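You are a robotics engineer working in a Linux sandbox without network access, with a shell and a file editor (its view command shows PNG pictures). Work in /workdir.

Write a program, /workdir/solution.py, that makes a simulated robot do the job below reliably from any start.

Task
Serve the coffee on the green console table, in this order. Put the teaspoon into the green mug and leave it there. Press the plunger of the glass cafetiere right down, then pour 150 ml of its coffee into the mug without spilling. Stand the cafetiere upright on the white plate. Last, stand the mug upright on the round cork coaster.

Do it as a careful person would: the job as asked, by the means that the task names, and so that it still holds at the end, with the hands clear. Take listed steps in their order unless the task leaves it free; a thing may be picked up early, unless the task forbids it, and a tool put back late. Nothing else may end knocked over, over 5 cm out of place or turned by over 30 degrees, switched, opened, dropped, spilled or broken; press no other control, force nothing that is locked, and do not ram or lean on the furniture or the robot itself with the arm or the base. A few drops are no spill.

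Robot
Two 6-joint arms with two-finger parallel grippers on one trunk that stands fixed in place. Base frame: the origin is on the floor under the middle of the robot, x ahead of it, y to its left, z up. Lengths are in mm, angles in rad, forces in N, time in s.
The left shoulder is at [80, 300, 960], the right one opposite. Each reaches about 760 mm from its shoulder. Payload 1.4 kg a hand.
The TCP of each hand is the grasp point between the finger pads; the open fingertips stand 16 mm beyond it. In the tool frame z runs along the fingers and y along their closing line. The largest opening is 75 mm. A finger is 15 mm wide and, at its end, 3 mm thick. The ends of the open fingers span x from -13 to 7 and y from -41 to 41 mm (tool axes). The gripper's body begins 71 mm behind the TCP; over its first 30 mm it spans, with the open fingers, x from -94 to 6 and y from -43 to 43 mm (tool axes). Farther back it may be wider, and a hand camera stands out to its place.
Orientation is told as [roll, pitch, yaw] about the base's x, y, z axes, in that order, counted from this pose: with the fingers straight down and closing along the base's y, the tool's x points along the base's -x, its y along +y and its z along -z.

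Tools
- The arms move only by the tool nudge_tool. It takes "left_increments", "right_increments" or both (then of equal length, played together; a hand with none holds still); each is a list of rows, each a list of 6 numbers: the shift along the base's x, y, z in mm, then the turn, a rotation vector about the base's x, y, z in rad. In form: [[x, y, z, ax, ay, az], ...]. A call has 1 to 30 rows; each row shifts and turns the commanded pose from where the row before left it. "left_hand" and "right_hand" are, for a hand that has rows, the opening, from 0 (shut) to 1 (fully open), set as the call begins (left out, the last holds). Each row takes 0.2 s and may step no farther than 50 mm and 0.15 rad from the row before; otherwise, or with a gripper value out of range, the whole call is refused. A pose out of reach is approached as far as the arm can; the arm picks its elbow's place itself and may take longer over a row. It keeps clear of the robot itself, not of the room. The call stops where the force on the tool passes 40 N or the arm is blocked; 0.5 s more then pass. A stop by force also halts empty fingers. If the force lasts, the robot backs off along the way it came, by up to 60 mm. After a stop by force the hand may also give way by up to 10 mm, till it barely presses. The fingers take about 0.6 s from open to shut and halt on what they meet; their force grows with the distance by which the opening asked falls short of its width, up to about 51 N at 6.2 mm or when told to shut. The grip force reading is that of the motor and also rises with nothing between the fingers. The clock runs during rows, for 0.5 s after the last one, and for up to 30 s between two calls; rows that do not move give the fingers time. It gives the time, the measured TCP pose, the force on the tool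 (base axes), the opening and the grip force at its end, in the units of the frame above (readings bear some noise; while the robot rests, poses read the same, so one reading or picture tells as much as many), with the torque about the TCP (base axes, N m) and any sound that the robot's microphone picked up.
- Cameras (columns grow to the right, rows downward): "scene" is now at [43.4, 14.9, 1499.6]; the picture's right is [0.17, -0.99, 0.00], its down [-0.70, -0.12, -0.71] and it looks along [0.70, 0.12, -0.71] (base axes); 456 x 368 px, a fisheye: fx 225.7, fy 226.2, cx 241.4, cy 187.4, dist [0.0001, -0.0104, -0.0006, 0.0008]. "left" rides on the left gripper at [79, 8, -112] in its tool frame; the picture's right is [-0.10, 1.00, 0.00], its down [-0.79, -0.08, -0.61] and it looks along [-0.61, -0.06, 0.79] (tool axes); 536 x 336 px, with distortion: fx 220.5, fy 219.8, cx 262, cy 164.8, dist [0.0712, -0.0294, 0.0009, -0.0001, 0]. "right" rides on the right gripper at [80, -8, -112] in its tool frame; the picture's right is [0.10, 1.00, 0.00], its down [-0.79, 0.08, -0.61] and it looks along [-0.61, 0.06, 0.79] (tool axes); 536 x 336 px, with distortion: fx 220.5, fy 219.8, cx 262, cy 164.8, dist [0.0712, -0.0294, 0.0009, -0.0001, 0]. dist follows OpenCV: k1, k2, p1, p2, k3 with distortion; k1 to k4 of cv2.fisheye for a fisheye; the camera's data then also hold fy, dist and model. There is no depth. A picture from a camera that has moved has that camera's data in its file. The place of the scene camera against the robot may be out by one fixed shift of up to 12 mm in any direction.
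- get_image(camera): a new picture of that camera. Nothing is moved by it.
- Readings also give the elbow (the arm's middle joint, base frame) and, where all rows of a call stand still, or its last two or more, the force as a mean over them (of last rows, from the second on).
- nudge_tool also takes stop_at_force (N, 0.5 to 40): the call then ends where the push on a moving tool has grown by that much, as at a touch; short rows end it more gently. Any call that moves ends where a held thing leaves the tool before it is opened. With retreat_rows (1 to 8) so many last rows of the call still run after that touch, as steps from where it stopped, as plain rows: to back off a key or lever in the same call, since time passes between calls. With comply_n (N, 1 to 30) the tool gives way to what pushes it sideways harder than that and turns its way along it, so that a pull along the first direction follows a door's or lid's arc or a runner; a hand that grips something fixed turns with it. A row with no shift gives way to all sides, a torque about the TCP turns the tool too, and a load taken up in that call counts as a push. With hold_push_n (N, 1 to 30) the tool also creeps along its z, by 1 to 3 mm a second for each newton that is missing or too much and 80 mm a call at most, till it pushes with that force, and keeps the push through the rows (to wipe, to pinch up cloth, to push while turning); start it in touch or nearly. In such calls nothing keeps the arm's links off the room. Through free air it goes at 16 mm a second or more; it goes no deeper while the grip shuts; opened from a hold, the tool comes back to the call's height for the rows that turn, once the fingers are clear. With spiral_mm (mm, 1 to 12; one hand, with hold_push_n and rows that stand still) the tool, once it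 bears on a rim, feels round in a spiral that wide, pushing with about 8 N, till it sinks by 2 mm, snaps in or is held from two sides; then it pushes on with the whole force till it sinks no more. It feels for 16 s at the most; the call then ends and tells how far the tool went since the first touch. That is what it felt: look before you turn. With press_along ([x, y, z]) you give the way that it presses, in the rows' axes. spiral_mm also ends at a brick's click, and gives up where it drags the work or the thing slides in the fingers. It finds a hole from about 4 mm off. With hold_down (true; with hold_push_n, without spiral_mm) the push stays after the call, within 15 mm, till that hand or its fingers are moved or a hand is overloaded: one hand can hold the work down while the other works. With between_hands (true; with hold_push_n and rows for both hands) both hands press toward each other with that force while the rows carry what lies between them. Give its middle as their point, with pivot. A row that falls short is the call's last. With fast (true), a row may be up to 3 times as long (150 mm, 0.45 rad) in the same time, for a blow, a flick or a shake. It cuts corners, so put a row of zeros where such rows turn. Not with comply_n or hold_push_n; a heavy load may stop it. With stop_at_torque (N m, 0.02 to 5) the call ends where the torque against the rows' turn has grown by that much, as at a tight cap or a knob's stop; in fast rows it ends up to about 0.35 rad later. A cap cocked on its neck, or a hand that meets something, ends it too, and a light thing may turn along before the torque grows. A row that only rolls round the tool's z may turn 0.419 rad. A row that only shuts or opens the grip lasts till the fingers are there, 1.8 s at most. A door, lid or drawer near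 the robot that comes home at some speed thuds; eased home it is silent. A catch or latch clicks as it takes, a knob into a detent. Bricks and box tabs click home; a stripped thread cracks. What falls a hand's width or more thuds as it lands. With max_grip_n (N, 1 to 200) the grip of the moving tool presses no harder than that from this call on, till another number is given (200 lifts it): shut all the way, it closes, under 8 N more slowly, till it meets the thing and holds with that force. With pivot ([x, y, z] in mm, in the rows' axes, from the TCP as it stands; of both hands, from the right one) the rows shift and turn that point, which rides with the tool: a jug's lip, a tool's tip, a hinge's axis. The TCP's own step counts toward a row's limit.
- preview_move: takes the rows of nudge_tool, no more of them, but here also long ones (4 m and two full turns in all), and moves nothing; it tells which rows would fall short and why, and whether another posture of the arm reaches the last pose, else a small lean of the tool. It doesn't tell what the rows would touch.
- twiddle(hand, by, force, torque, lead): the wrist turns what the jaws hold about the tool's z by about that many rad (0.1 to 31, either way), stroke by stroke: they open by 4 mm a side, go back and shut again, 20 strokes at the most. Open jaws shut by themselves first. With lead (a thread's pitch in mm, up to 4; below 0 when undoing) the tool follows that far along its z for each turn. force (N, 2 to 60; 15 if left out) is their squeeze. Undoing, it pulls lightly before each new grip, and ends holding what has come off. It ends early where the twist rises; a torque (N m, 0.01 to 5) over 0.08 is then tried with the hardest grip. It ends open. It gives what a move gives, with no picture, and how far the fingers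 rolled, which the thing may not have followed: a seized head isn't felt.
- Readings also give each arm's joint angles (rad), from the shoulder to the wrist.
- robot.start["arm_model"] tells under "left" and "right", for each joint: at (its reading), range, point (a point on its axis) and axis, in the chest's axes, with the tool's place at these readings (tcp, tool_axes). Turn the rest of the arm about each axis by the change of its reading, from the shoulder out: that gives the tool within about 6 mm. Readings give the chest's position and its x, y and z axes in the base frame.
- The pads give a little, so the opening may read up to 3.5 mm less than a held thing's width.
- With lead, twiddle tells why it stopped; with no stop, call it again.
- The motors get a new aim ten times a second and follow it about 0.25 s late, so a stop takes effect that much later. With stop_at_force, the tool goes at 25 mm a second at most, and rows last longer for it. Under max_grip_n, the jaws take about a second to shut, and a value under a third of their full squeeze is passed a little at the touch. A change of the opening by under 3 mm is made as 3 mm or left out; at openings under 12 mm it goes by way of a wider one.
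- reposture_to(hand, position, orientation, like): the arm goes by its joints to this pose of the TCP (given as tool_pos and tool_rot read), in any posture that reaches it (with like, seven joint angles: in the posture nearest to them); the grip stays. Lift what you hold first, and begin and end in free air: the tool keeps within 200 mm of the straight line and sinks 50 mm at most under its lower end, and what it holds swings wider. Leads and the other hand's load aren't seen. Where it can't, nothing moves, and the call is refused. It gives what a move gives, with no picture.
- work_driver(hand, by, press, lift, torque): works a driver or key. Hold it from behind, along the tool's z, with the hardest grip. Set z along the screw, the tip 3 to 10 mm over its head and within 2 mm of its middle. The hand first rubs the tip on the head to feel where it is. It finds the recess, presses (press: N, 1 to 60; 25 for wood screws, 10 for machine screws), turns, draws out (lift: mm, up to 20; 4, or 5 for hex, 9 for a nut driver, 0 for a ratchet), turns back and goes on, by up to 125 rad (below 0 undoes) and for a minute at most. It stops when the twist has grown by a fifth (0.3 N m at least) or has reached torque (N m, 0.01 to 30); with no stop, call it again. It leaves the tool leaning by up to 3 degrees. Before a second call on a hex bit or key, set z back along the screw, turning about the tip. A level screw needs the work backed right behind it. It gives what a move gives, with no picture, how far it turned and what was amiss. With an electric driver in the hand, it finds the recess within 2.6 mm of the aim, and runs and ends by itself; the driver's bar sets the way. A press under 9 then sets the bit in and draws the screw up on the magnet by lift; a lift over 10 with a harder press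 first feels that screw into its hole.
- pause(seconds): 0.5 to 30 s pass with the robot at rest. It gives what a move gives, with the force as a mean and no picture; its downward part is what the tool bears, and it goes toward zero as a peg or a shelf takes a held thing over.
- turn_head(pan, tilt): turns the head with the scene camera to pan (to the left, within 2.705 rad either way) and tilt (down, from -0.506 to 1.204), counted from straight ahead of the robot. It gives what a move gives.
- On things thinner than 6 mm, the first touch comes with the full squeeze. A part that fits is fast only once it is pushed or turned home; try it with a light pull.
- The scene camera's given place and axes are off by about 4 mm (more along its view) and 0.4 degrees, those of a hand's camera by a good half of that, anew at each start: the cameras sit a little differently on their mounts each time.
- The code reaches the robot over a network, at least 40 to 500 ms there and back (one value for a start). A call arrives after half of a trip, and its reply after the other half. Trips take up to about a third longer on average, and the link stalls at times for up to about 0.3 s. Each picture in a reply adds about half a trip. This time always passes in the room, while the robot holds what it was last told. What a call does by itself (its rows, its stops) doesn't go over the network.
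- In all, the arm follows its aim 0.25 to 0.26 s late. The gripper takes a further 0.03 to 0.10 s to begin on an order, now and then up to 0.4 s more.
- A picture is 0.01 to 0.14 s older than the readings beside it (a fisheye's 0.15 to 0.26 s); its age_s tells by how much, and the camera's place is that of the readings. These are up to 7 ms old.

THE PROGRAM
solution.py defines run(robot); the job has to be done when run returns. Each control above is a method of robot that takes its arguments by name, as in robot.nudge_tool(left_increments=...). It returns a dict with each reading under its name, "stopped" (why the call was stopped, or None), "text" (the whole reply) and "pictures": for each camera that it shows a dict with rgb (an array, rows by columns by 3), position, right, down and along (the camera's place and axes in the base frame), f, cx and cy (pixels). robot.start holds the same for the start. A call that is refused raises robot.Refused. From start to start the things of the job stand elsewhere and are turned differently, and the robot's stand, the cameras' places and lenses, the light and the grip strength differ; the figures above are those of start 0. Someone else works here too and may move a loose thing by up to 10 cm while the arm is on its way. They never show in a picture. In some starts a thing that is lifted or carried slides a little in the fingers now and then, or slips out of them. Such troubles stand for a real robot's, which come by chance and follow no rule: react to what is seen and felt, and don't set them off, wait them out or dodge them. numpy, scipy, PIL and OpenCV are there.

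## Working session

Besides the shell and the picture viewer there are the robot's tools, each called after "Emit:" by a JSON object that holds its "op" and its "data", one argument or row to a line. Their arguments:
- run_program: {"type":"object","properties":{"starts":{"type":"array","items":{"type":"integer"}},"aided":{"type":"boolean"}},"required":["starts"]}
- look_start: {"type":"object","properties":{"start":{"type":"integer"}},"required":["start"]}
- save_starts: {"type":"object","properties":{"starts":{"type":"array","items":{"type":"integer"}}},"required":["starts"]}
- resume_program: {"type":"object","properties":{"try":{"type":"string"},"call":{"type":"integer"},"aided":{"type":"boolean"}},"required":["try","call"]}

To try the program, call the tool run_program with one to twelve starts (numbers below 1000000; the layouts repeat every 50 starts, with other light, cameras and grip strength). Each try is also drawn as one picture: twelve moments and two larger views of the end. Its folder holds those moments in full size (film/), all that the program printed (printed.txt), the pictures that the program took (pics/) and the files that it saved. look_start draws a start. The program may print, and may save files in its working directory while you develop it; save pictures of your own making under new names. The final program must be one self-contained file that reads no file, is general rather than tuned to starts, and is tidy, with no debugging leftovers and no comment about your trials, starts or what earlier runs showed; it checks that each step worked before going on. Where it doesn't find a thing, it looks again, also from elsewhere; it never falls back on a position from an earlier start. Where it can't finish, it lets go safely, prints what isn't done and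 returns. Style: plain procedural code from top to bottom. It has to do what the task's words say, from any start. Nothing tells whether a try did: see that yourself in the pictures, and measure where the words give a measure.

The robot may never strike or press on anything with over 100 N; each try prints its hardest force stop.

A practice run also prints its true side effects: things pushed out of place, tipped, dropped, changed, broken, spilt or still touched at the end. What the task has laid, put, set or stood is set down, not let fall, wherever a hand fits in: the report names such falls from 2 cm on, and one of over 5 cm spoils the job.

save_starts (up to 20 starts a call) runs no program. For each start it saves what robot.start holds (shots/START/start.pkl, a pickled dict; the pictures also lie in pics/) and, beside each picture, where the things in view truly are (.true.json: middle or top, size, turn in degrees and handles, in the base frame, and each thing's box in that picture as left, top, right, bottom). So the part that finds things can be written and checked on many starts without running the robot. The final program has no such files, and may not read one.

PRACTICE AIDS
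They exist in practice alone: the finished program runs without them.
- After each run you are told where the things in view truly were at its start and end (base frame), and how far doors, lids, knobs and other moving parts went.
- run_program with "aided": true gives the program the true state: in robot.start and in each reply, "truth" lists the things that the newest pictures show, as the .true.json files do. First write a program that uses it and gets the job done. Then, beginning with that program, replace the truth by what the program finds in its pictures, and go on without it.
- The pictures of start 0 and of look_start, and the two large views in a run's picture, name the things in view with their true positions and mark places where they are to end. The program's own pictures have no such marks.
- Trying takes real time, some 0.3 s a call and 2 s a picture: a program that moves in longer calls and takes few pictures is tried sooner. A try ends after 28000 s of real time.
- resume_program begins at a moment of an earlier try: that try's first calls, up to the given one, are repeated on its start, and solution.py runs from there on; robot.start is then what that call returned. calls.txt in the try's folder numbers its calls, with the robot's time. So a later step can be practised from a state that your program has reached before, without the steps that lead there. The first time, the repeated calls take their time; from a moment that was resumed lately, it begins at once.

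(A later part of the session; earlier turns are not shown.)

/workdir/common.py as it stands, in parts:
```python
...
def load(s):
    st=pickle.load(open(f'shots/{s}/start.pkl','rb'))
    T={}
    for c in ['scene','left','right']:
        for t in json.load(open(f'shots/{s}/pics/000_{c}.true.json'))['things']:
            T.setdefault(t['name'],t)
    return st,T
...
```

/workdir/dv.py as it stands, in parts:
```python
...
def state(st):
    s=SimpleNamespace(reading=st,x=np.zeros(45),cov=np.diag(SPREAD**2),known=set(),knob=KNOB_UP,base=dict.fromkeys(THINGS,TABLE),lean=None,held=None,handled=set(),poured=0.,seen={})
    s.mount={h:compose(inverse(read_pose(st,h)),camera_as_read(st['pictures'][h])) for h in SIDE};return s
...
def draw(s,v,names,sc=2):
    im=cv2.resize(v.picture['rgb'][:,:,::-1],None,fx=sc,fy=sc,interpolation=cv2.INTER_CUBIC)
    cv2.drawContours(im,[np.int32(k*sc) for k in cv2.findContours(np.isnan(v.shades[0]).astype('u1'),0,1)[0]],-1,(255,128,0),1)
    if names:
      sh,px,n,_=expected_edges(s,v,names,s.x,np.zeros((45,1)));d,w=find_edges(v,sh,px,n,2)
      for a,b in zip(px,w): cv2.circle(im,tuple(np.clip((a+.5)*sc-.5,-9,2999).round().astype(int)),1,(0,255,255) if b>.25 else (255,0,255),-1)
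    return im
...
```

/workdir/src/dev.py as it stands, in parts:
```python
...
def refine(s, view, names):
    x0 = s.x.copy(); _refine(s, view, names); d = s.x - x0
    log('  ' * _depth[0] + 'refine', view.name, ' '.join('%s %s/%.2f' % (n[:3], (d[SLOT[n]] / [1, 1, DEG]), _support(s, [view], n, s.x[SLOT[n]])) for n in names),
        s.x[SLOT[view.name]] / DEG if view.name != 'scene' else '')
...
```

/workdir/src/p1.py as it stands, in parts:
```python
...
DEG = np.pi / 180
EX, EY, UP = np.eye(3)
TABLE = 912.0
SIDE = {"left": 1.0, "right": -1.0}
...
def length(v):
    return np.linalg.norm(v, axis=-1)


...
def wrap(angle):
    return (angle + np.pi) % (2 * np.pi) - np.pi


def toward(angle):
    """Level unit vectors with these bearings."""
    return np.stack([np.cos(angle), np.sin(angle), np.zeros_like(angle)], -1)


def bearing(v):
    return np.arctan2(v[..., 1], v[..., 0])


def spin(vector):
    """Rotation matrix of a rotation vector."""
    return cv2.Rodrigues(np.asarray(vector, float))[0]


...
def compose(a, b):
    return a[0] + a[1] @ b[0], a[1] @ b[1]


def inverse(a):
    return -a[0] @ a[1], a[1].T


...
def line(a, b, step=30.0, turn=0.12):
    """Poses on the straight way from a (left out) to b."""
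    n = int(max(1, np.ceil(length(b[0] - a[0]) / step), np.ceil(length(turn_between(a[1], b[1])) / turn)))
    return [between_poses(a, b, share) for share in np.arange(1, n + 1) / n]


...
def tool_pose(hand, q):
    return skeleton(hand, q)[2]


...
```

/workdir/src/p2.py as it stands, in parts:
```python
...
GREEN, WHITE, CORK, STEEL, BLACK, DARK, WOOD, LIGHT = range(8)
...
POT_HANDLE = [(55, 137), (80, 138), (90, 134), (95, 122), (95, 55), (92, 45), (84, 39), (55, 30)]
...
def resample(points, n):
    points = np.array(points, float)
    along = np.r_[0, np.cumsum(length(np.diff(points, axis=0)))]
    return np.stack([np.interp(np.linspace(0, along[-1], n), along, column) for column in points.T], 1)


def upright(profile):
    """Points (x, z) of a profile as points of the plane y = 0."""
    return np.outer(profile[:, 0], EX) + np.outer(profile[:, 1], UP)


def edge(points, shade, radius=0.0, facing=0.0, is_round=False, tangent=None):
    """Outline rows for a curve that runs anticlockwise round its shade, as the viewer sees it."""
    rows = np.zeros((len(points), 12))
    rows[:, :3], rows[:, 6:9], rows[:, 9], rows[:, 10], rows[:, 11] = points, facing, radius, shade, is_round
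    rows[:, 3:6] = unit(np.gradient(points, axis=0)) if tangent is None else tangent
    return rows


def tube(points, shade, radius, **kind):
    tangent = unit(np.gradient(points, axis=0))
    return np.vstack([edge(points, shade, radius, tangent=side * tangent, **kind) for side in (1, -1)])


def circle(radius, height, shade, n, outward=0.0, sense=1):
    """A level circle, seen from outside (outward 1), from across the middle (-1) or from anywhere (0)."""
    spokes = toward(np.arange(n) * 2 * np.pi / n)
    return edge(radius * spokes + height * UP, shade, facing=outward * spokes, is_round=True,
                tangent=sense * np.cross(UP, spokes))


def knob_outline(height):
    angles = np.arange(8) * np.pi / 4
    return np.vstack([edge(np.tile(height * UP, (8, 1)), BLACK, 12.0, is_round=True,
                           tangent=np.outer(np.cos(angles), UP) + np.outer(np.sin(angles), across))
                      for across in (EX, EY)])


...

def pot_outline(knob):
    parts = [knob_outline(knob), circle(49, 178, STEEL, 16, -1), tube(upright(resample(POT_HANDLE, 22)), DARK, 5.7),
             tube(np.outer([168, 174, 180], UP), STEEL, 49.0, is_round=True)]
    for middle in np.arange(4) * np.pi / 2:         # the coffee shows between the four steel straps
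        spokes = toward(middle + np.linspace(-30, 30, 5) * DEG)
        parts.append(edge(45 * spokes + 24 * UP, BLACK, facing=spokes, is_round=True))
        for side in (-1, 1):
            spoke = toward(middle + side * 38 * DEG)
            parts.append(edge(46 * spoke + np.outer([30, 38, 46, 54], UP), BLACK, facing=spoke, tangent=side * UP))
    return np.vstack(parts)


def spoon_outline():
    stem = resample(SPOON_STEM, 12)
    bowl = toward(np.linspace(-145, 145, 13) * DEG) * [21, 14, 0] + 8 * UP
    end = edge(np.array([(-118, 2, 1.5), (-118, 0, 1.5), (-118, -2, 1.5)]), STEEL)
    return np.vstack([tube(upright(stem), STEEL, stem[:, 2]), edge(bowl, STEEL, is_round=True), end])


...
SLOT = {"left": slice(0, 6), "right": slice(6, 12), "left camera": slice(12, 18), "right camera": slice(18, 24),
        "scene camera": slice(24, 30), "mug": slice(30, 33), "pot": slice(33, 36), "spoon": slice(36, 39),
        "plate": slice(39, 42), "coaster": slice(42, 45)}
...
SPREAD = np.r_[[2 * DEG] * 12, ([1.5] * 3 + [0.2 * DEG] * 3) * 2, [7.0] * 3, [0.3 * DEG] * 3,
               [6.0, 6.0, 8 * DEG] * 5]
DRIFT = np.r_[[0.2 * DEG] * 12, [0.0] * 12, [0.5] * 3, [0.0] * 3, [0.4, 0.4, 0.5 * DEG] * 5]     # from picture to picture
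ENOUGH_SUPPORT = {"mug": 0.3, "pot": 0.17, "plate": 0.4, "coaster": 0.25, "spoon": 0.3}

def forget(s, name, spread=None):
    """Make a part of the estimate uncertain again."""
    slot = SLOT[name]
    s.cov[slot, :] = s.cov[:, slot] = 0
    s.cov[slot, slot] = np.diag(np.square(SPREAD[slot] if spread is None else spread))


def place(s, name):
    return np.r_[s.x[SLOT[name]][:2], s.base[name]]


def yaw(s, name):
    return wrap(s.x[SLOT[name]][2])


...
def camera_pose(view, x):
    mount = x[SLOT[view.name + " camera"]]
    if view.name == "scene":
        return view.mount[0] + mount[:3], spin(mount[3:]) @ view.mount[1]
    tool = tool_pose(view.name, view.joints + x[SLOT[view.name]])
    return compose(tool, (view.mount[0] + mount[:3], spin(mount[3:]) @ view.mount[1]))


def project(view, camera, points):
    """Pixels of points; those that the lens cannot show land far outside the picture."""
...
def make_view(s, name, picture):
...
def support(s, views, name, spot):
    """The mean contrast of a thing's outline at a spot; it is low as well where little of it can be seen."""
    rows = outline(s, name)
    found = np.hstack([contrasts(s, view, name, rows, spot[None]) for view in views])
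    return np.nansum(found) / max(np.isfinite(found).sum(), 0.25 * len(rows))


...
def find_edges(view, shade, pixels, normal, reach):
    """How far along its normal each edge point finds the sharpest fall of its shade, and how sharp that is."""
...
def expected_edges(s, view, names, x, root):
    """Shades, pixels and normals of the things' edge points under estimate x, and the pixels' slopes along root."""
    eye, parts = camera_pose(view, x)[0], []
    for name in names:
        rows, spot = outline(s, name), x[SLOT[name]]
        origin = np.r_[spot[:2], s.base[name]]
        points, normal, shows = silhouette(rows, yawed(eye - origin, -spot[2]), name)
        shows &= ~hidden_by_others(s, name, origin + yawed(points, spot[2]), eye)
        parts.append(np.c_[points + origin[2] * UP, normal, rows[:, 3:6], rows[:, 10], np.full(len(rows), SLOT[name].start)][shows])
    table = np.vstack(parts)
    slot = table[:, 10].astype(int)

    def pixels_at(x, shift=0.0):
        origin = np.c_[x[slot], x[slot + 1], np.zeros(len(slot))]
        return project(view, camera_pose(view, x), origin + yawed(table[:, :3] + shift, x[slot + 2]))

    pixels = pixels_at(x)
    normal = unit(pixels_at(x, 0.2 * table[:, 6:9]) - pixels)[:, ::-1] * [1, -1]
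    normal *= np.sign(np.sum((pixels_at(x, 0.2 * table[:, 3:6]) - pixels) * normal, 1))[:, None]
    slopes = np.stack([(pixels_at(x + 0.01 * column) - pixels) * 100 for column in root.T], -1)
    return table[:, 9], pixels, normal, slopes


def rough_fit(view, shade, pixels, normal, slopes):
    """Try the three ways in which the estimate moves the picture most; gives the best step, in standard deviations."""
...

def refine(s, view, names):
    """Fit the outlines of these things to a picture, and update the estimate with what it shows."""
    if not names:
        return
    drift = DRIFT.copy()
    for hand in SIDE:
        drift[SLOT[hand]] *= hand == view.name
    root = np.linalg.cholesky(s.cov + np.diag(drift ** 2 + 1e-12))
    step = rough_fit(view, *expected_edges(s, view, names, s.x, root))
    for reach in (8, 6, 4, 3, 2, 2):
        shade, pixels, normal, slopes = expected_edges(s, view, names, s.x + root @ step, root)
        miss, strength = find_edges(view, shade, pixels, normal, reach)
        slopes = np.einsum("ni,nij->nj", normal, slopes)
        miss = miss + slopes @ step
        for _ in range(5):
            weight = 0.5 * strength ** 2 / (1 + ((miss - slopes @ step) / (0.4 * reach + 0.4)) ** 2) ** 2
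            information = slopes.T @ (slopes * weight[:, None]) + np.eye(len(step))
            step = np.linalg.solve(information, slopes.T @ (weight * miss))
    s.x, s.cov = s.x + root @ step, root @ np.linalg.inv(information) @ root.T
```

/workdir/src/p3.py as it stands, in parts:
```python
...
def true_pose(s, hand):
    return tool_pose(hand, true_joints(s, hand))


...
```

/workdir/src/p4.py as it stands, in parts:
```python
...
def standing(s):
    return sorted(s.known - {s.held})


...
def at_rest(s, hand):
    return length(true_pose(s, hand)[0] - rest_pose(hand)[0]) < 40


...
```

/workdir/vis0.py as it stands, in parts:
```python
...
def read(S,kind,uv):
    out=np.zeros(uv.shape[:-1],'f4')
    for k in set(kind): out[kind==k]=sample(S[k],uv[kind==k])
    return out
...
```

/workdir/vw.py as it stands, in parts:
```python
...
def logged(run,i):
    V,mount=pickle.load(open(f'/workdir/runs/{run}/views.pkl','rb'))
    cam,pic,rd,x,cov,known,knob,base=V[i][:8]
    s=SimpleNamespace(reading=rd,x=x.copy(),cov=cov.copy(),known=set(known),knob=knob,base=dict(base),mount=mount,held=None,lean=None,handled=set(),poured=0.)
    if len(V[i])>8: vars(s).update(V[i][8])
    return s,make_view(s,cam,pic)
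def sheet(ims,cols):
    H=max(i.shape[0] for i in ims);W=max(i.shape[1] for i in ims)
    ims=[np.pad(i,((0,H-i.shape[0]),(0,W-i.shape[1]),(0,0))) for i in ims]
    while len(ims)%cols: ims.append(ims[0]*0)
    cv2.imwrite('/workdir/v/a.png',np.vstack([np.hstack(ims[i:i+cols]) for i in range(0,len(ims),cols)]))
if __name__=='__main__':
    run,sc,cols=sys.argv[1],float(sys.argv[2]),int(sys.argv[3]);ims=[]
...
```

View /workdir/v/a.png

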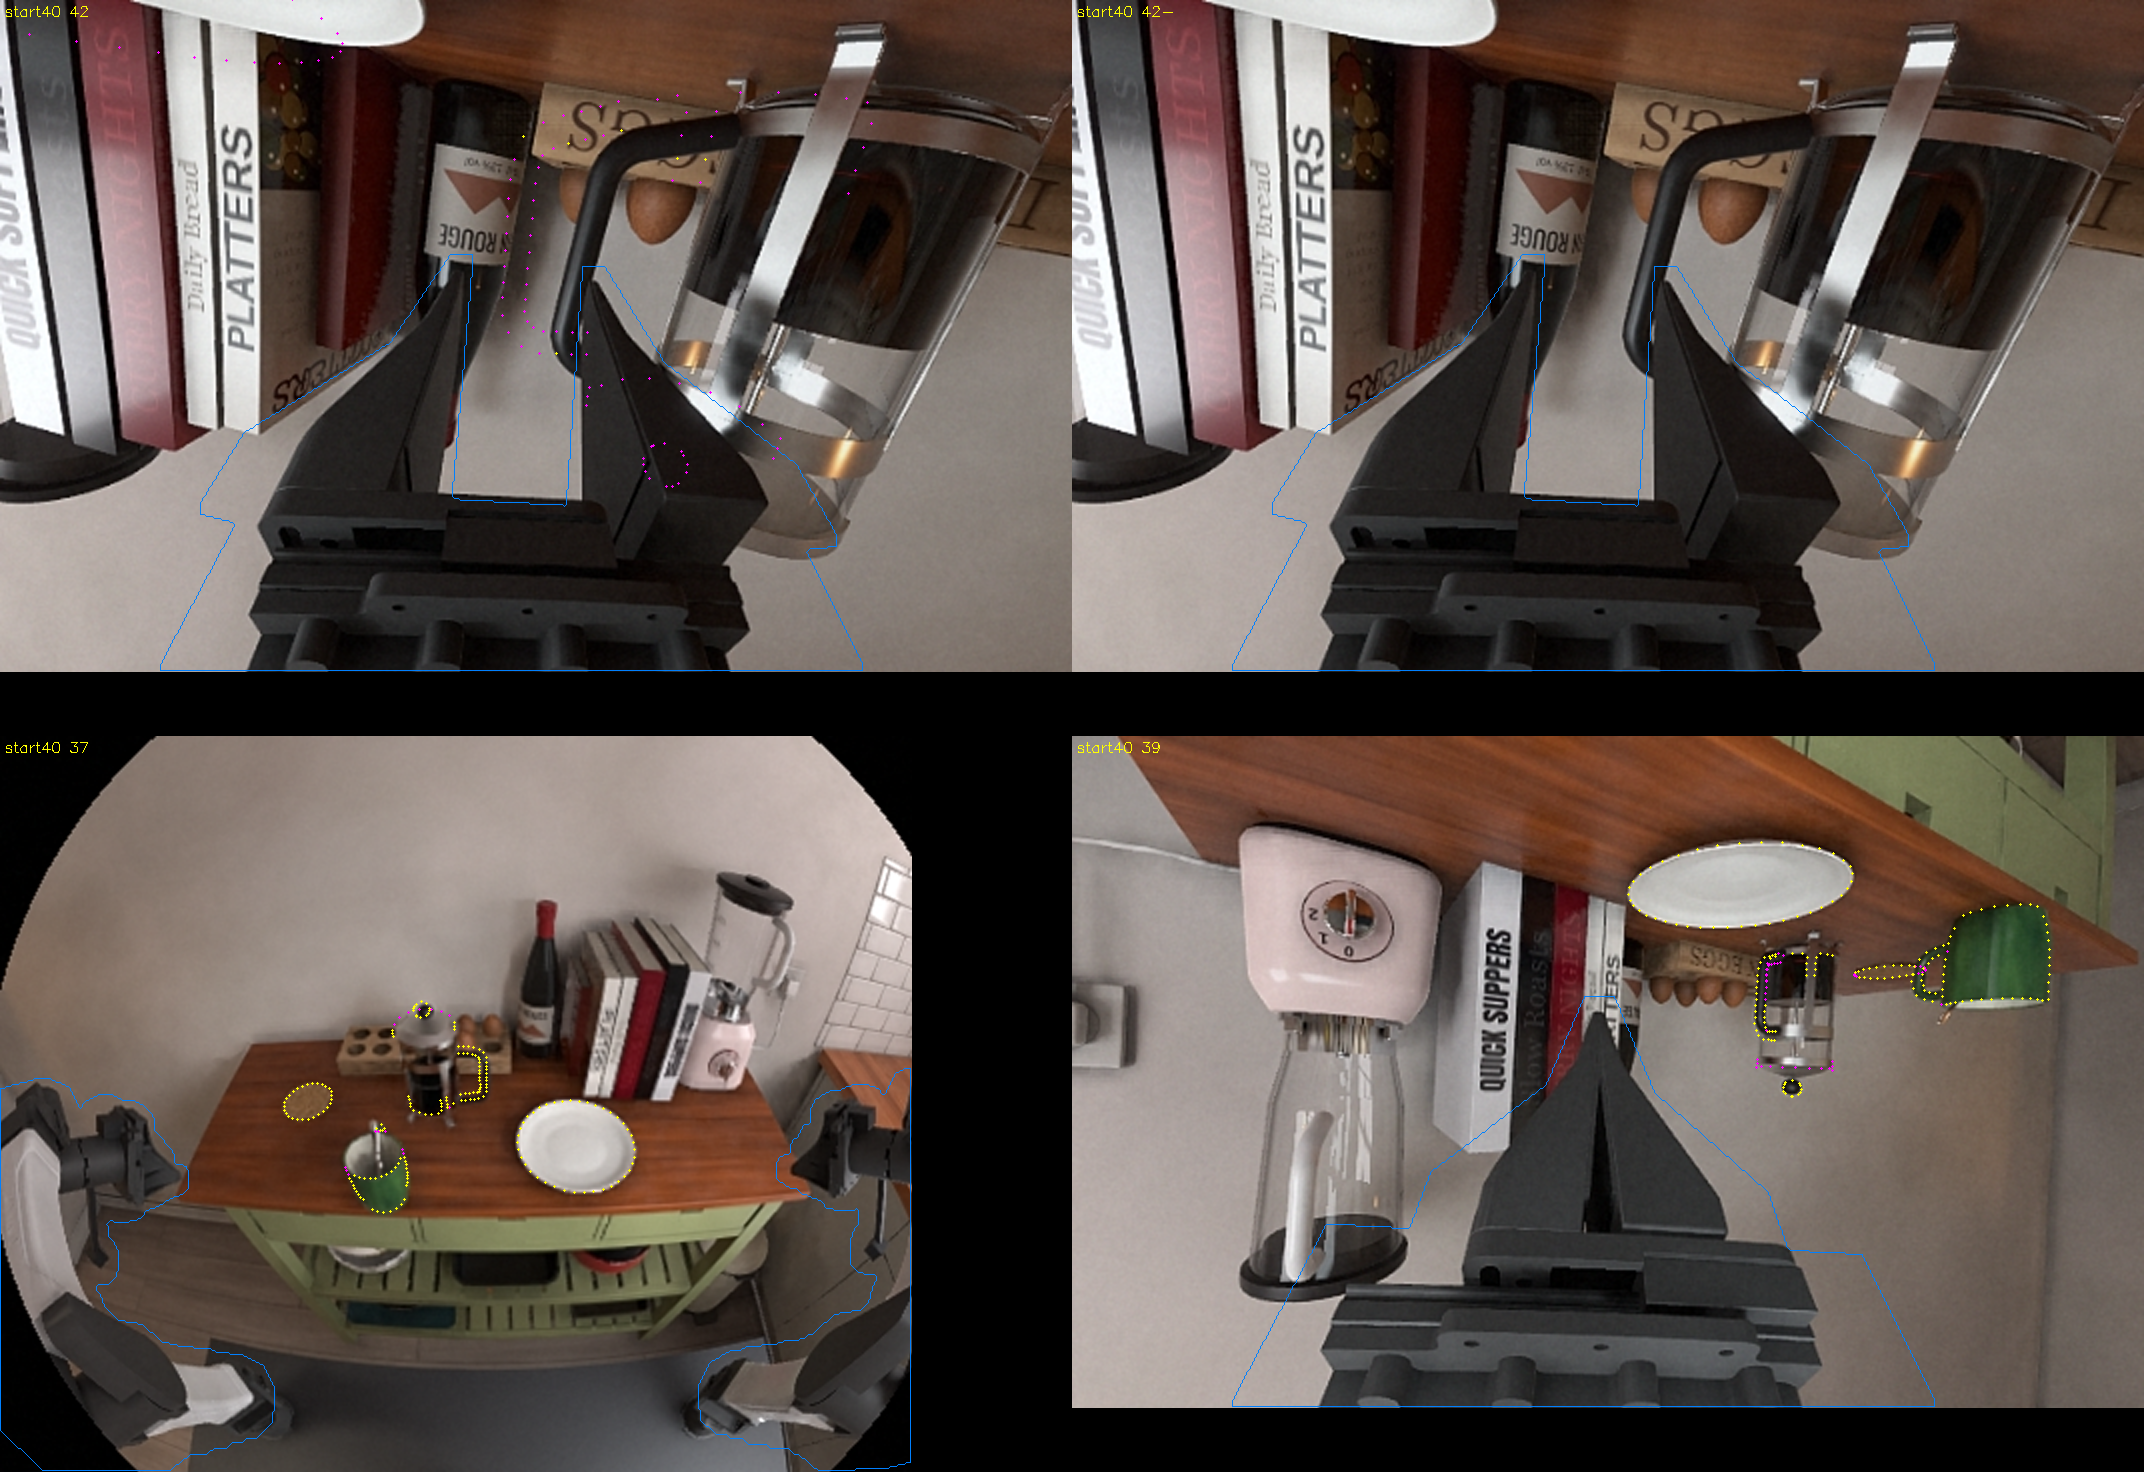

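```bash
cd /workdir; cat > t3.py <<'E'
exec(open('vw.py').read().split("if __name__")[0])
ims=[]
for run,i in (('024_start40',42),('024_start2',66),('023_start5',36),('023_start5',39)):
    s,v=logged(run,i)
    s.cov[6:12,6:12]+=np.eye(6)*(1.0*DEG)**2
    refine(s,v,standing(s));print(run,s.x[6:12]/DEG,s.x[33:36],support(s,[v],'pot',s.x[SLOT['pot']]))
    cam=camera_pose(v,s.x)
    # unwrap the near side of the pot
    b=bearing(cam[0]-place(s,'pot'))
    ang=np.arange(-90,90,0.6)*DEG;hs=np.arange(200,-10,-0.5)[:,None]
    pts=place(s,'pot')+46*toward(b+ang)+hs[...,None]*UP
    px=project(v,cam,pts).astype('f4');u=cv2.remap(v.picture['rgb'][:,:,::-1].copy(),px[...,0],px[...,1],cv2.INTER_CUBIC)
    for h in range(0,200,20): cv2.line(u,(0,int((200-h)*2)),(12,int((200-h)*2)),(0,255,255));cv2.putText(u,str(h),(14,int((200-h)*2)+4),0,.35,(0,255,255))
    for a in range(-135,136,90):
        x=int((wrap(yaw(s,'pot')+a*DEG-b)/DEG+90)/.6);cv2.line(u,(x,0),(x,30),(0,0,255))
    im=draw(s,v,['pot'],1.25)
    ims.append(np.hstack([im,u]))
sheet(ims,2)
E
python t3.py
```

```text
024_start40 [-1.2   1.42  1.15 -0.05  0.11  0.59] [615.73  89.15  -1.77] 0.37973546981811523
024_start2 [ 0.66  0.08 -0.35 -1.83 -1.88 -1.94] [623.74 -81.07  -1.79] 0.19211303210649333
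023_start5 [-0.72 -0.58  0.61  0.22 -0.75  1.15] [565.76 -42.94  -1.16] 0.518272587510406
023_start5 [-0.59 -1.15  1.02  0.69 -0.42  0.71] [565.66 -42.66  -1.16] 0.5947710673014323
```

View /workdir/v/a.png

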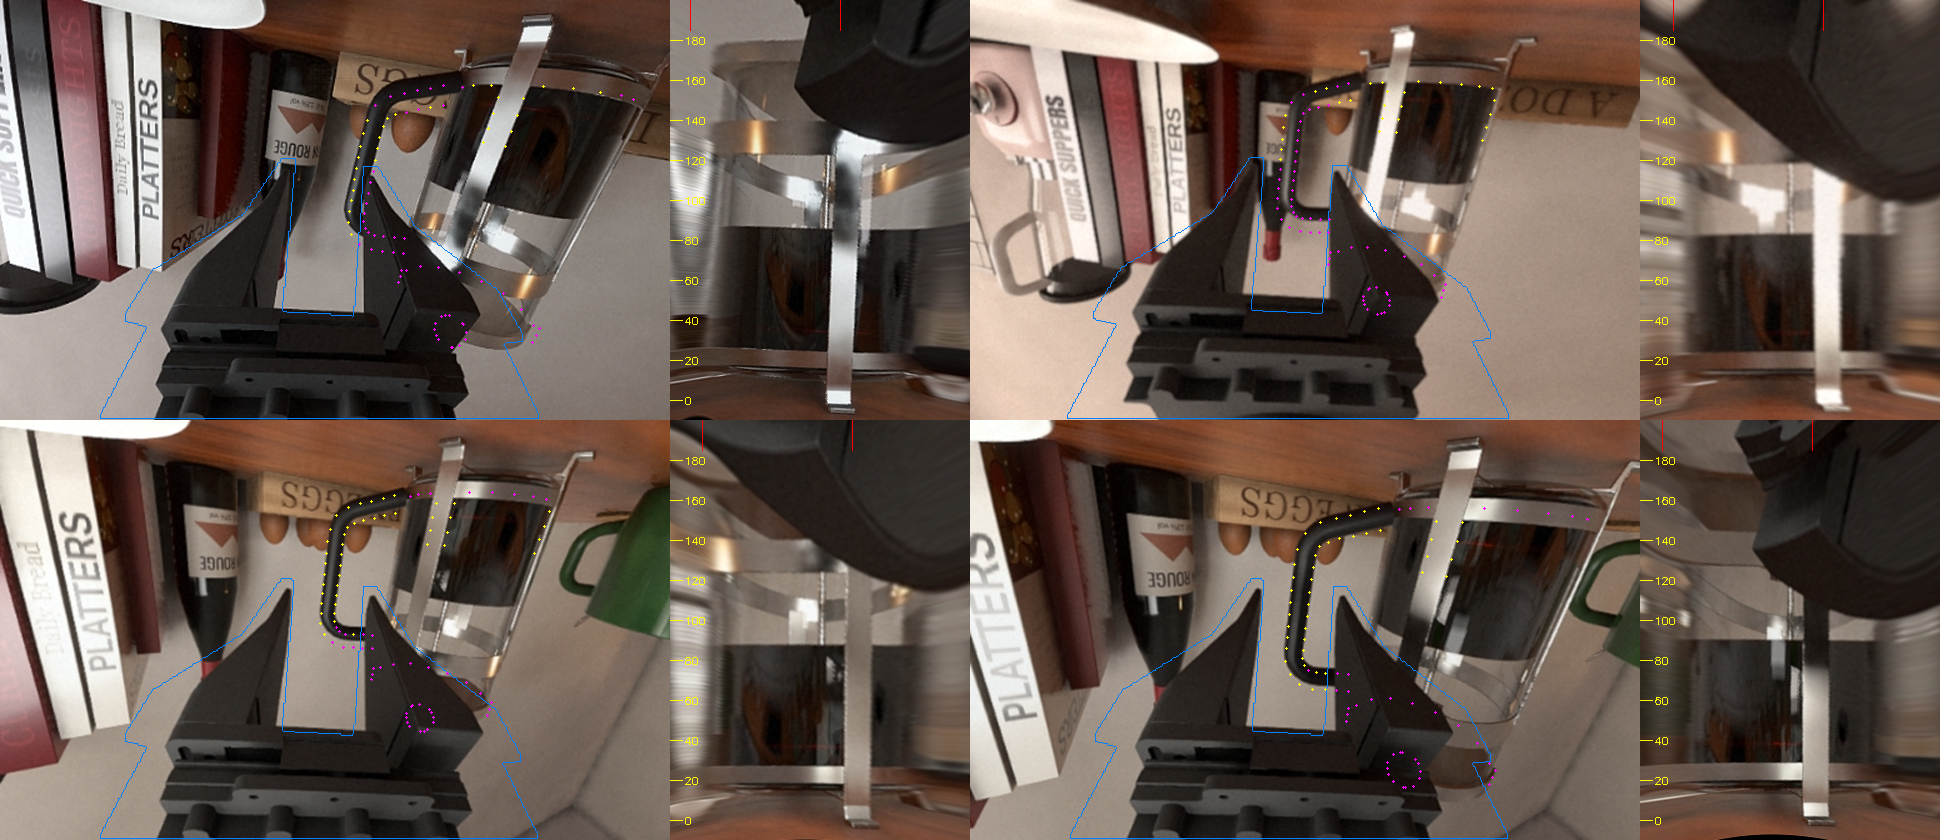

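```bash
cd /workdir; python -c "
from common import load
st,T=load(0)
for k in T:
    if any(w in k for w in ('cafet','plung','lid','knob','mug','spoon','plate','coaster')): print(k,T[k])
"; python - <<'E'
import os
os.chdir('/workdir')
exec(open('vw.py').read().split("if __name__")[0])
ims=[]
for run,i in (('023_start5',39),('024_start40',42)):
    s,v=logged(run,i)
    ims.append(cv2.resize(v.picture['rgb'][::-1,::-1,::-1][40:336,0:290],None,fx=3.4,fy=3.4,interpolation=cv2.INTER_CUBIC))
sheet(ims,2)
E
```

```text
teaspoon {'name': 'teaspoon', 'centre': [416.0, 47.0, 919.0], 'size': [140.0, 29.0, 14.0], 'yaw': 84.0, 'tilt': 0, 'foot_top_z': [912.0, 926.0], 'handles': [[414.0, 28.0, 919.0]], 'box': [231, 226, 275, 242]}
green mug {'name': 'green mug', 'centre': [620.0, 174.0, 962.0], 'size': [127.0, 86.0, 100.0], 'yaw': -12.0, 'tilt': 0, 'foot_top_z': [912.0, 1012.0], 'handles': [[674.0, 163.0, 972.0]], 'box': [209, 159, 235, 195]}
cafetiere plunger {'name': 'cafetiere plunger', 'centre': [584.0, -28.0, 1115.0], 'handles': [[584.0, -28.0, 1239.0]], 'moves': 'slides', 'axis': [0.0, 0.0, -1.0], 'now': 0.2, 'shut_open': [0.0, 118.0], 'box': [270, 108, 299, 173]}
cafetiere {'name': 'cafetiere', 'centre': [586.0, -56.0, 996.0], 'size': [149.0, 92.0, 167.0], 'yaw': -86.0, 'tilt': 0, 'foot_top_z': [912.0, 1079.0], 'handles': [[591.0, -122.0, 1000.0]], 'box': [266, 163, 314, 208]}
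side plate {'name': 'side plate', 'centre': [484.0, -310.0, 922.0], 'size': [200.0, 197.0, 20.0], 'yaw': -84.0, 'tilt': 0, 'foot_top_z': [912.0, 932.0], 'box': [331, 202, 386, 255]}
coaster {'name': 'coaster', 'centre': [450.0, 291.0, 915.0], 'size': [100.0, 100.0, 6.0], 'yaw': -129.0, 'tilt': 0, 'foot_top_z': [912.0, 918.0], 'box': [168, 204, 196, 225]}
```

View /workdir/v/a.png

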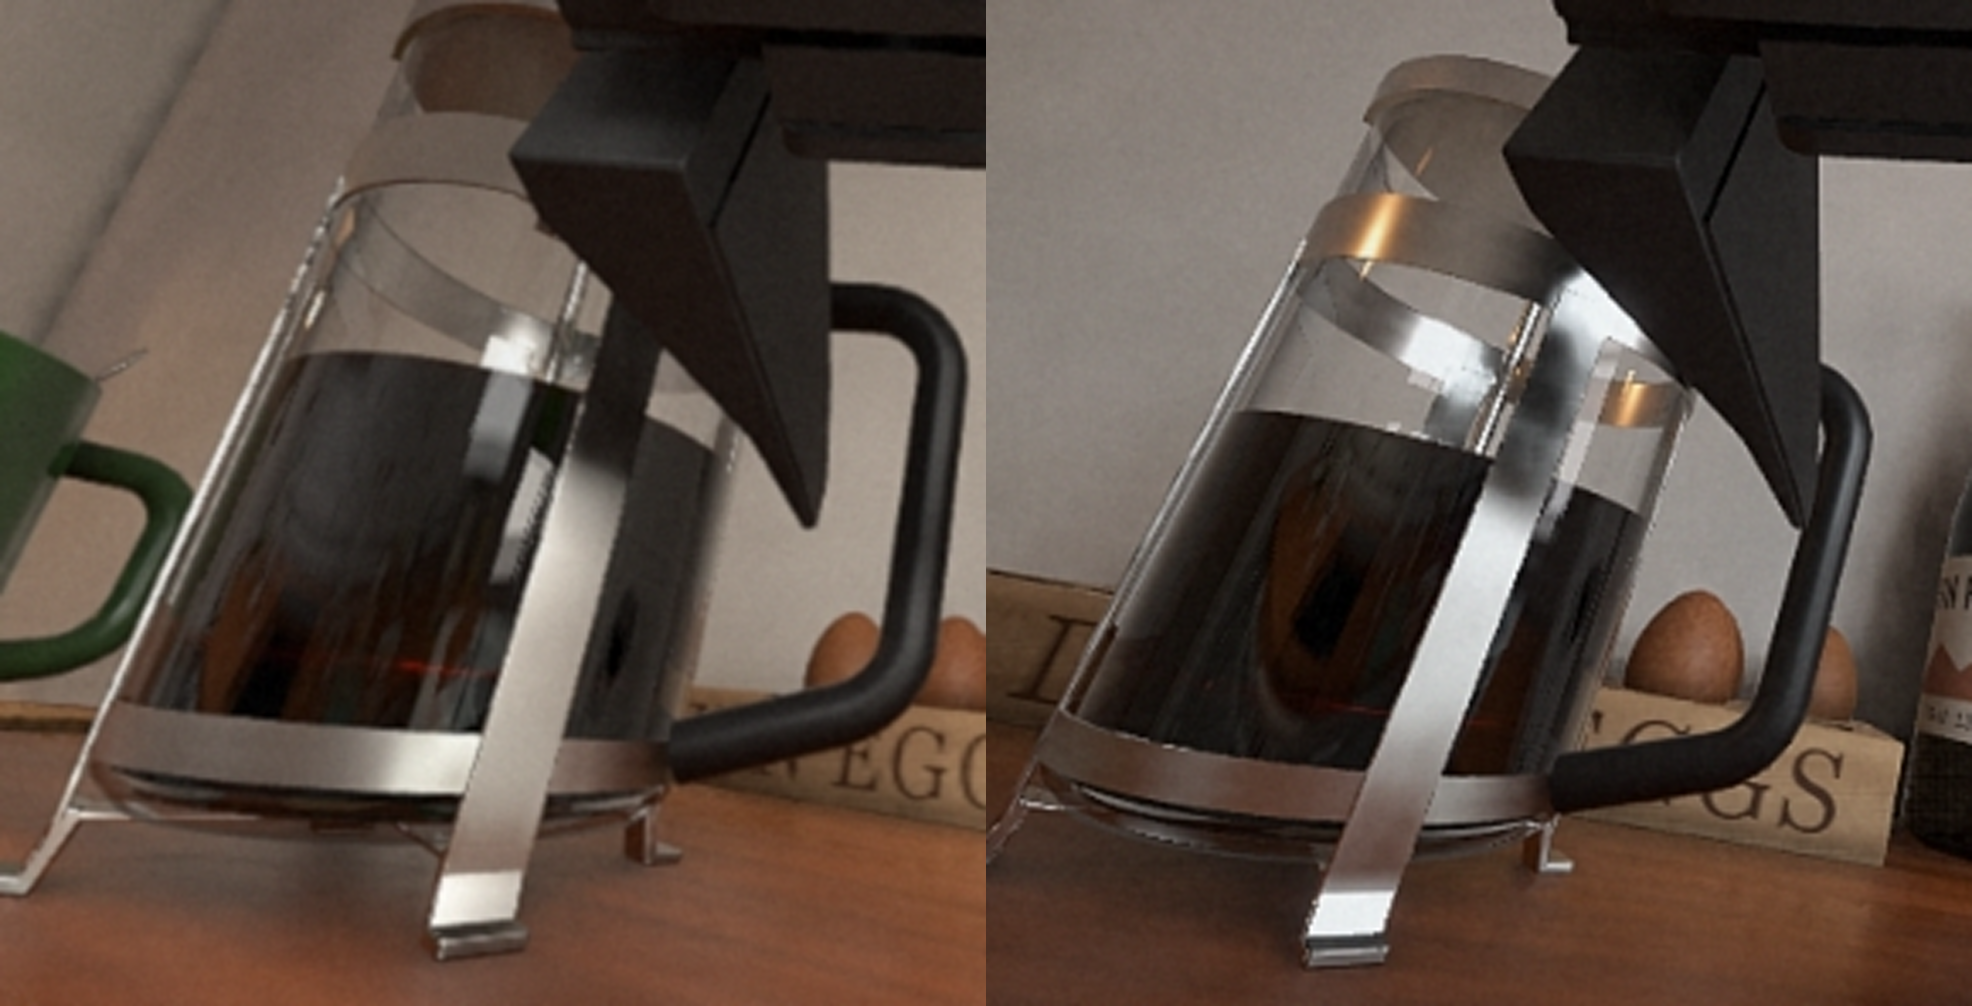

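```bash
cd /workdir; python - <<'E'
import re
p='src/p1.py';t=open(p).read()
old=t[t.index('def pot_outline(knob):'):t.index('def spoon_outline():')]
new='''def pot_outline(knob):
    heights = np.outer([35, 44, 53, 62], UP)
    parts = [knob_outline(knob), circle(49, 178, STEEL, 16, -1), tube(upright(resample(POT_HANDLE, 22)), DARK, 5.7),
             tube(np.outer([168, 174, 180], UP), STEEL, 49.0, is_round=True), tube(heights, BLACK, 43.0, is_round=True)]
    for middle in np.arange(4) * np.pi / 2:         # the coffee shows between the four steel straps
        spokes = toward(middle + np.linspace(-30, 30, 5) * DEG)
        parts.append(edge(47 * spokes + 29 * UP, BLACK, facing=spokes, is_round=True))
        for side in (-1, 1):
            spoke = toward(middle + side * 37.5 * DEG)
            parts.append(edge(48 * spoke + heights, BLACK, facing=spoke, tangent=side * UP))
    return np.vstack(parts)


'''
open(p,'w').write(t.replace(old,new))
p='src/p2.py';t=open(p).read()
t=t.replace('''    return table[:, 9], pixels, normal, slopes
''','''    return table[:, 9], pixels, normal, slopes, slot
''')
t=t.replace('''"""Shades, pixels and normals of the things' edge points under estimate x, and the pixels' slopes along root."""''','''"""Shades, pixels and normals of the things' edge points under estimate x, their slopes along root, and whose they are."""''')
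old=t[t.index('def refine(s, view, names):'):]
new='''def refine(s, view, names):
    """Fit the outlines of these things to a picture, and update the estimate with what it shows."""
    if not names:
        return
    drift, n = DRIFT.copy(), len(s.x)
    for hand in SIDE:
        drift[SLOT[hand]] *= hand == view.name
    if view.name != "scene":
        drift[SLOT[view.name]] *= 1 + POSTURE * min(1.0, length(view.joints - s.last_view.get(view.name, view.joints)))
        s.last_view[view.name] = view.joints
    root = np.linalg.cholesky(s.cov + np.diag(drift ** 2 + 1e-12))
    step = rough_fit(view, *expected_edges(s, view, names, s.x, root)[:4])
    step = np.r_[step, np.zeros(3 * len(names))]
    for reach in (8, 6, 4, 3, 2, 2):
        shade, pixels, normal, slopes, slot = expected_edges(s, view, names, s.x + root @ step[:n], root)
        miss, strength = find_edges(view, shade, pixels, normal, reach)
        slopes = np.einsum("ni,nij->nj", normal, slopes)
        miss = miss + slopes @ step[:n]
        slack = np.c_[normal, np.ones(len(normal))] * OUTLINE_SLACK
        slopes = np.hstack([slopes] + [slack * (slot == SLOT[name].start)[:, None] for name in names])
        for _ in range(5):
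            weight = 0.5 * strength ** 2 / (1 + ((miss - slopes @ step) / (0.4 * reach + 0.4)) ** 2) ** 2
            information = slopes.T @ (slopes * weight[:, None]) + np.eye(len(step))
            step = np.linalg.solve(information, slopes.T @ (weight * miss))
    s.x, s.cov = s.x + root @ step[:n], root @ np.linalg.inv(information)[:n, :n] @ root.T
'''
t=t.replace(old,new)
t=t.replace('''ENOUGH_SUPPORT =''','''POSTURE = 1.0
OUTLINE_SLACK = np.array([0.6, 0.6, 0.5])        # in pixels: a whole outline may seem shifted, or swollen, by this much
ENOUGH_SUPPORT =''')
open(p,'w').write(t)
t=open('dv.py').read().replace("sh,px,n,_=expected_edges(s,v,names,s.x,np.zeros((45,1)))","sh,px,n=expected_edges(s,v,names,s.x,np.zeros((45,1)))[:3]").replace("poured=0.,seen={})","poured=0.,seen={},last_view={})");open('dv.py','w').write(t)
t=open('vw.py').read().replace("poured=0.)","poured=0.,last_view={})");open('vw.py','w').write(t)
E
cat > rp.py <<'E'
# replay of the filter on logged views
exec(open('vw.py').read().split("if __name__")[0])
def load_run(run):
    V,mount=pickle.load(open(f'/workdir/runs/{run}/views.pkl','rb'));out=[]
    for e in V:
        cam,pic,rd,x,cov,known,knob,base=e[:8]
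        s=SimpleNamespace(reading=rd,x=x.copy(),cov=cov.copy(),known=set(known),knob=knob,base=dict(base),mount=mount,held=e[8]['held'] if len(e)>8 else None,lean=None,last_view={})
        out.append((s,make_view(s,cam,pic)))
    return out
def replay(L,verbose=False,once=True):
    s=SimpleNamespace(x=np.zeros(45),cov=np.diag(SPREAD**2),last_view={},held=None);res=[];last=None;i=0
    while i<len(L)-3:
        l,v=L[i];names=[k[1].name for k in L[i:i+3]]
        if names==['scene','left','right'] and all(at_rest(l,h) for h in SIDE):
            n=L[i+3][0];s.known,s.knob,s.base=set(n.known),n.knob,n.base
            fresh=[k for k in n.known if last is None or k not in last.known or length((n.x-last.x)[SLOT[k]]/[1,1,DEG])>3 and k in('mug','pot','spoon')]
            for k in fresh: s.x[SLOT[k]]=n.x[SLOT[k]];forget(s,k)
            if last is None: s.x[:30]=0.7*n.x[:30]
            cov=s.cov
            for p in range(2):
                if once: s.cov=cov
                for _,w in L[i:i+3]: refine(s,w,sorted(s.known))
            last=n;i+=3;continue
        if v.name!='scene' and not at_rest(l,v.name) and l.held in(None,) and last is not None:
            s.known,s.knob,s.base=set(l.known),l.knob,l.base
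            cam=camera_pose(v,s.x);k=min(s.known-{'plate','coaster'},key=lambda k:length(place(s,k)[:2]-true_pose(l,v.name)[0][:2]))
            x0,c0=s.x.copy(),s.cov.copy();refine(s,v,sorted(s.known))
            rel=lambda x:compose(inverse((np.r_[x[SLOT[k]][:2],TABLE],spin(UP*x[SLOT[k]][2]))),tool_pose(v.name,v.joints+x[SLOT[v.name]]))[0]
            d=s.x-x0;sup=support(s,[v],k,s.x[SLOT[k]])
            res.append((i,v.name,k,length(rel(s.x)-rel(x0)),sup,np.sqrt(d@np.linalg.solve(c0+np.diag(DRIFT**2+1e-9),d))))
            if verbose: print(i,v.name,k,rel(s.x)-rel(x0),'sup %.2f mah %.1f'%res[-1][4:],s.x[SLOT[v.name]]/DEG)
        i+=1
    return res
if __name__=='__main__':
    R={r:load_run(r)[:n] for r,n in (('024_start40',52),('024_start2',75),('023_start5',45))}
    for slack,post in ((0.01,0),(0.6,0),(0.6,1.5),(1.0,0),(1.0,1.5),(1.5,0)):
        OUTLINE_SLACK=np.array([1,1,.8])*slack;POSTURE=post
        A=[e for L in R.values() for e in replay(L)]
        print(slack,post,'shift',np.array([e[3] for e in A]).round(0),'\n  rms %.1f sup %.2f min %.2f mah %.1f max %.1f'%(np.sqrt(np.mean([e[3]**2 for e in A])),np.mean([e[4] for e in A]),min(e[4] for e in A),np.mean([e[5] for e in A]),max(e[5] for e in A)),flush=True)
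E
time python rp.py
```

```text
0.01 0 shift [ 4.  4.  3.  2.  0.  2.  3. 11.  1. 17.  4.  3.  1.  0.  2.  2.  2.  1.  2.  3.  4.  3.  2.  9.  2.  4.  0.  1.  6.  3.  3.  2.] 
  rms 4.7 sup 0.52 min 0.15 mah 1.2 max 3.3
0.6 0 shift [ 4.  4.  3.  2.  0.  2.  3. 11.  1. 17.  4.  3.  1.  0.  2.  2.  2.  1.  2.  3.  4.  3.  2.  9.  2.  4.  0.  1.  6.  3.  3.  2.] 
  rms 4.7 sup 0.52 min 0.15 mah 1.2 max 3.3
0.6 1.5 shift [ 4.  4.  3.  2.  0.  2.  3. 11.  1. 17.  4.  3.  1.  0.  2.  2.  2.  1.  2.  3.  4.  3.  2.  9.  2.  4.  0.  1.  6.  3.  3.  2.] 
  rms 4.7 sup 0.52 min 0.15 mah 1.2 max 3.3
1.0 0 shift [ 4.  4.  3.  2.  0.  2.  3. 11.  1. 17.  4.  3.  1.  0.  2.  2.  2.  1.  2.  3.  4.  3.  2.  9.  2.  4.  0.  1.  6.  3.  3.  2.] 
  rms 4.7 sup 0.52 min 0.15 mah 1.2 max 3.3
1.0 1.5 shift [ 4.  4.  3.  2.  0.  2.  3. 11.  1. 17.  4.  3.  1.  0.  2.  2.  2.  1.  2.  3.  4.  3.  2.  9.  2.  4.  0.  1.  6.  3.  3.  2.] 
  rms 4.7 sup 0.52 min 0.15 mah 1.2 max 3.3
1.5 0 shift [ 4.  4.  3.  2.  0.  2.  3. 11.  1. 17.  4.  3.  1.  0.  2.  2.  2.  1.  2.  3.  4.  3.  2.  9.  2.  4.  0.  1.  6.  3.  3.  2.] 
  rms 4.7 sup 0.52 min 0.15 mah 1.2 max 3.3Traceback (most recent call last):
  File "<stdin>", line 3, in <module>
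ValueError: substring not found

real	1m36.089s
user	2m47.455s
sys	0m2.681s
```

```bash
cd /workdir; python - <<'E'
p='src/p2.py';t=open(p).read()
old=t[t.index('def pot_outline(knob):'):t.index('def spoon_outline():')]
new='''def pot_outline(knob):
    heights = np.outer([35, 44, 53, 62], UP)
    parts = [knob_outline(knob), circle(49, 178, STEEL, 16, -1), tube(upright(resample(POT_HANDLE, 22)), DARK, 5.7),
             tube(np.outer([168, 174, 180], UP), STEEL, 49.0, is_round=True), tube(heights, BLACK, 43.0, is_round=True)]
    for middle in np.arange(4) * np.pi / 2:         # the coffee shows between the four steel straps
        spokes = toward(middle + np.linspace(-30, 30, 5) * DEG)
        parts.append(edge(47 * spokes + 29 * UP, BLACK, facing=spokes, is_round=True))
        for side in (-1, 1):
            spoke = toward(middle + side * 37.5 * DEG)
            parts.append(edge(48 * spoke + heights, BLACK, facing=spoke, tangent=side * UP))
    return np.vstack(parts)


'''
t=t.replace(old,new)
t=t.replace('''    return table[:, 9], pixels, normal, slopes
''','''    return table[:, 9], pixels, normal, slopes, slot
''')
t=t.replace('''"""Shades, pixels and normals of the things' edge points under estimate x, and the pixels' slopes along root."""''','''"""Shades, pixels and normals of the things' edge points under estimate x, their slopes along root, and whose they are."""''')
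old=t[t.index('def refine(s, view, names):'):]
new='''def refine(s, view, names):
    """Fit the outlines of these things to a picture, and update the estimate with what it shows."""
    if not names:
        return
    drift, n = DRIFT.copy(), len(s.x)
    for hand in SIDE:
        drift[SLOT[hand]] *= hand == view.name
    if view.name != "scene":
        drift[SLOT[view.name]] *= 1 + POSTURE * min(1.0, length(view.joints - s.last_view.get(view.name, view.joints)))
        s.last_view[view.name] = view.joints
    root = np.linalg.cholesky(s.cov + np.diag(drift ** 2 + 1e-12))
    step = rough_fit(view, *expected_edges(s, view, names, s.x, root)[:4])
    step = np.r_[step, np.zeros(3 * len(names))]
    for reach in (8, 6, 4, 3, 2, 2):
        shade, pixels, normal, slopes, slot = expected_edges(s, view, names, s.x + root @ step[:n], root)
        miss, strength = find_edges(view, shade, pixels, normal, reach)
        slopes = np.einsum("ni,nij->nj", normal, slopes)
        miss = miss + slopes @ step[:n]
        slack = np.c_[normal, np.ones(len(normal))] * OUTLINE_SLACK
        slopes = np.hstack([slopes] + [slack * (slot == SLOT[name].start)[:, None] for name in names])
        for _ in range(5):
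            weight = 0.5 * strength ** 2 / (1 + ((miss - slopes @ step) / (0.4 * reach + 0.4)) ** 2) ** 2
            information = slopes.T @ (slopes * weight[:, None]) + np.eye(len(step))
            step = np.linalg.solve(information, slopes.T @ (weight * miss))
    s.x, s.cov = s.x + root @ step[:n], root @ np.linalg.inv(information)[:n, :n] @ root.T
'''
t=t.replace(old,new)
t=t.replace('''ENOUGH_SUPPORT =''','''POSTURE = 1.0
OUTLINE_SLACK = np.array([0.6, 0.6, 0.5])        # in pixels: a whole outline may seem shifted, or swollen, by this much
ENOUGH_SUPPORT =''')
open(p,'w').write(t)
t=open('dv.py').read().replace("sh,px,n,_=expected_edges(s,v,names,s.x,np.zeros((45,1)))","sh,px,n=expected_edges(s,v,names,s.x,np.zeros((45,1)))[:3]").replace("poured=0.,seen={})","poured=0.,seen={},last_view={})");open('dv.py','w').write(t)
t=open('vw.py').read().replace("poured=0.)","poured=0.,last_view={})");open('vw.py','w').write(t)
E
export OMP_NUM_THREADS=1 OPENBLAS_NUM_THREADS=1; time python rp.py; python t3.py
```

```text
0.01 0 shift [ 4.  4.  3.  2.  1.  2.  2.  4.  1. 17.  3.  2.  2.  1.  1.  2.  2.  0.  2.  2.  3.  3.  2.  9.  2.  4.  0.  1.  6.  4.  1.  2.] 
  rms 4.3 sup 0.52 min -0.00 mah 1.2 max 3.3
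0.6 0 shift [ 6.  4.  3.  2.  2.  2.  2.  3.  1. 18.  3.  2.  2.  1.  2.  1.  2.  2.  2.  1.  3.  2.  1.  8.  2.  4.  0.  1.  5.  2.  1.  2.] 
  rms 4.3 sup 0.53 min 0.02 mah 1.1 max 3.0
0.6 1.5 shift [ 6.  4.  3.  2.  2.  3.  3. 20.  5. 18.  5.  4.  4.  2.  1.  1.  3.  2.  4.  2.  3.  2.  2.  7.  3.  5.  1.  2.  4.  2.  1.  2.] 
  rms 5.8 sup 0.53 min 0.11 mah 1.6 max 3.9
1.0 0 shift [ 6.  4.  3.  3.  1.  1.  3.  5.  2. 20.  3.  2.  2.  1.  2.  1.  3.  2.  3.  2.  2.  2.  1.  7.  2.  4.  0.  0.  4.  2.  1.  2.] 
  rms 4.5 sup 0.53 min 0.00 mah 1.1 max 3.0
1.0 1.5 shift [ 7.  4.  4.  3.  2.  2.  4. 32.  5. 19.  5.  4.  4.  2.  1.  1.  5.  3.  4.  2.  3.  2.  2.  7.  3.  5.  1.  1.  3.  1.  1.  2.] 
  rms 7.4 sup 0.57 min 0.21 mah 1.6 max 5.3
1.5 0 shift [ 6.  4.  3.  2.  2.  1.  3. 31.  3. 20.  4.  2.  2.  3.  2.  1.  4.  2.  3.  2.  2.  2.  2.  7.  2.  4.  0.  0.  3.  2.  1.  2.] 
  rms 7.1 sup 0.56 min 0.22 mah 1.1 max 4.0
024_start40 [-1.07  1.25  0.01  0.79  0.25 -1.78] [615.44  88.47  -1.77] 0.5538879122052874
024_start2 [ 0.7  -0.03 -0.22 -2.15 -1.52 -1.21] [623.12 -81.25  -1.78] 0.28430839206861414
023_start5 [-0.62 -0.72  0.58  0.47 -0.5   1.22] [565.53 -43.01  -1.15] 0.6377157884485581
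023_start5 [-0.59 -1.12  1.    0.66 -0.44  0.71] [565.65 -42.63  -1.16] 0.6258203843060661
real	1m31.620s
user	1m30.073s
sys	0m1.496s
```

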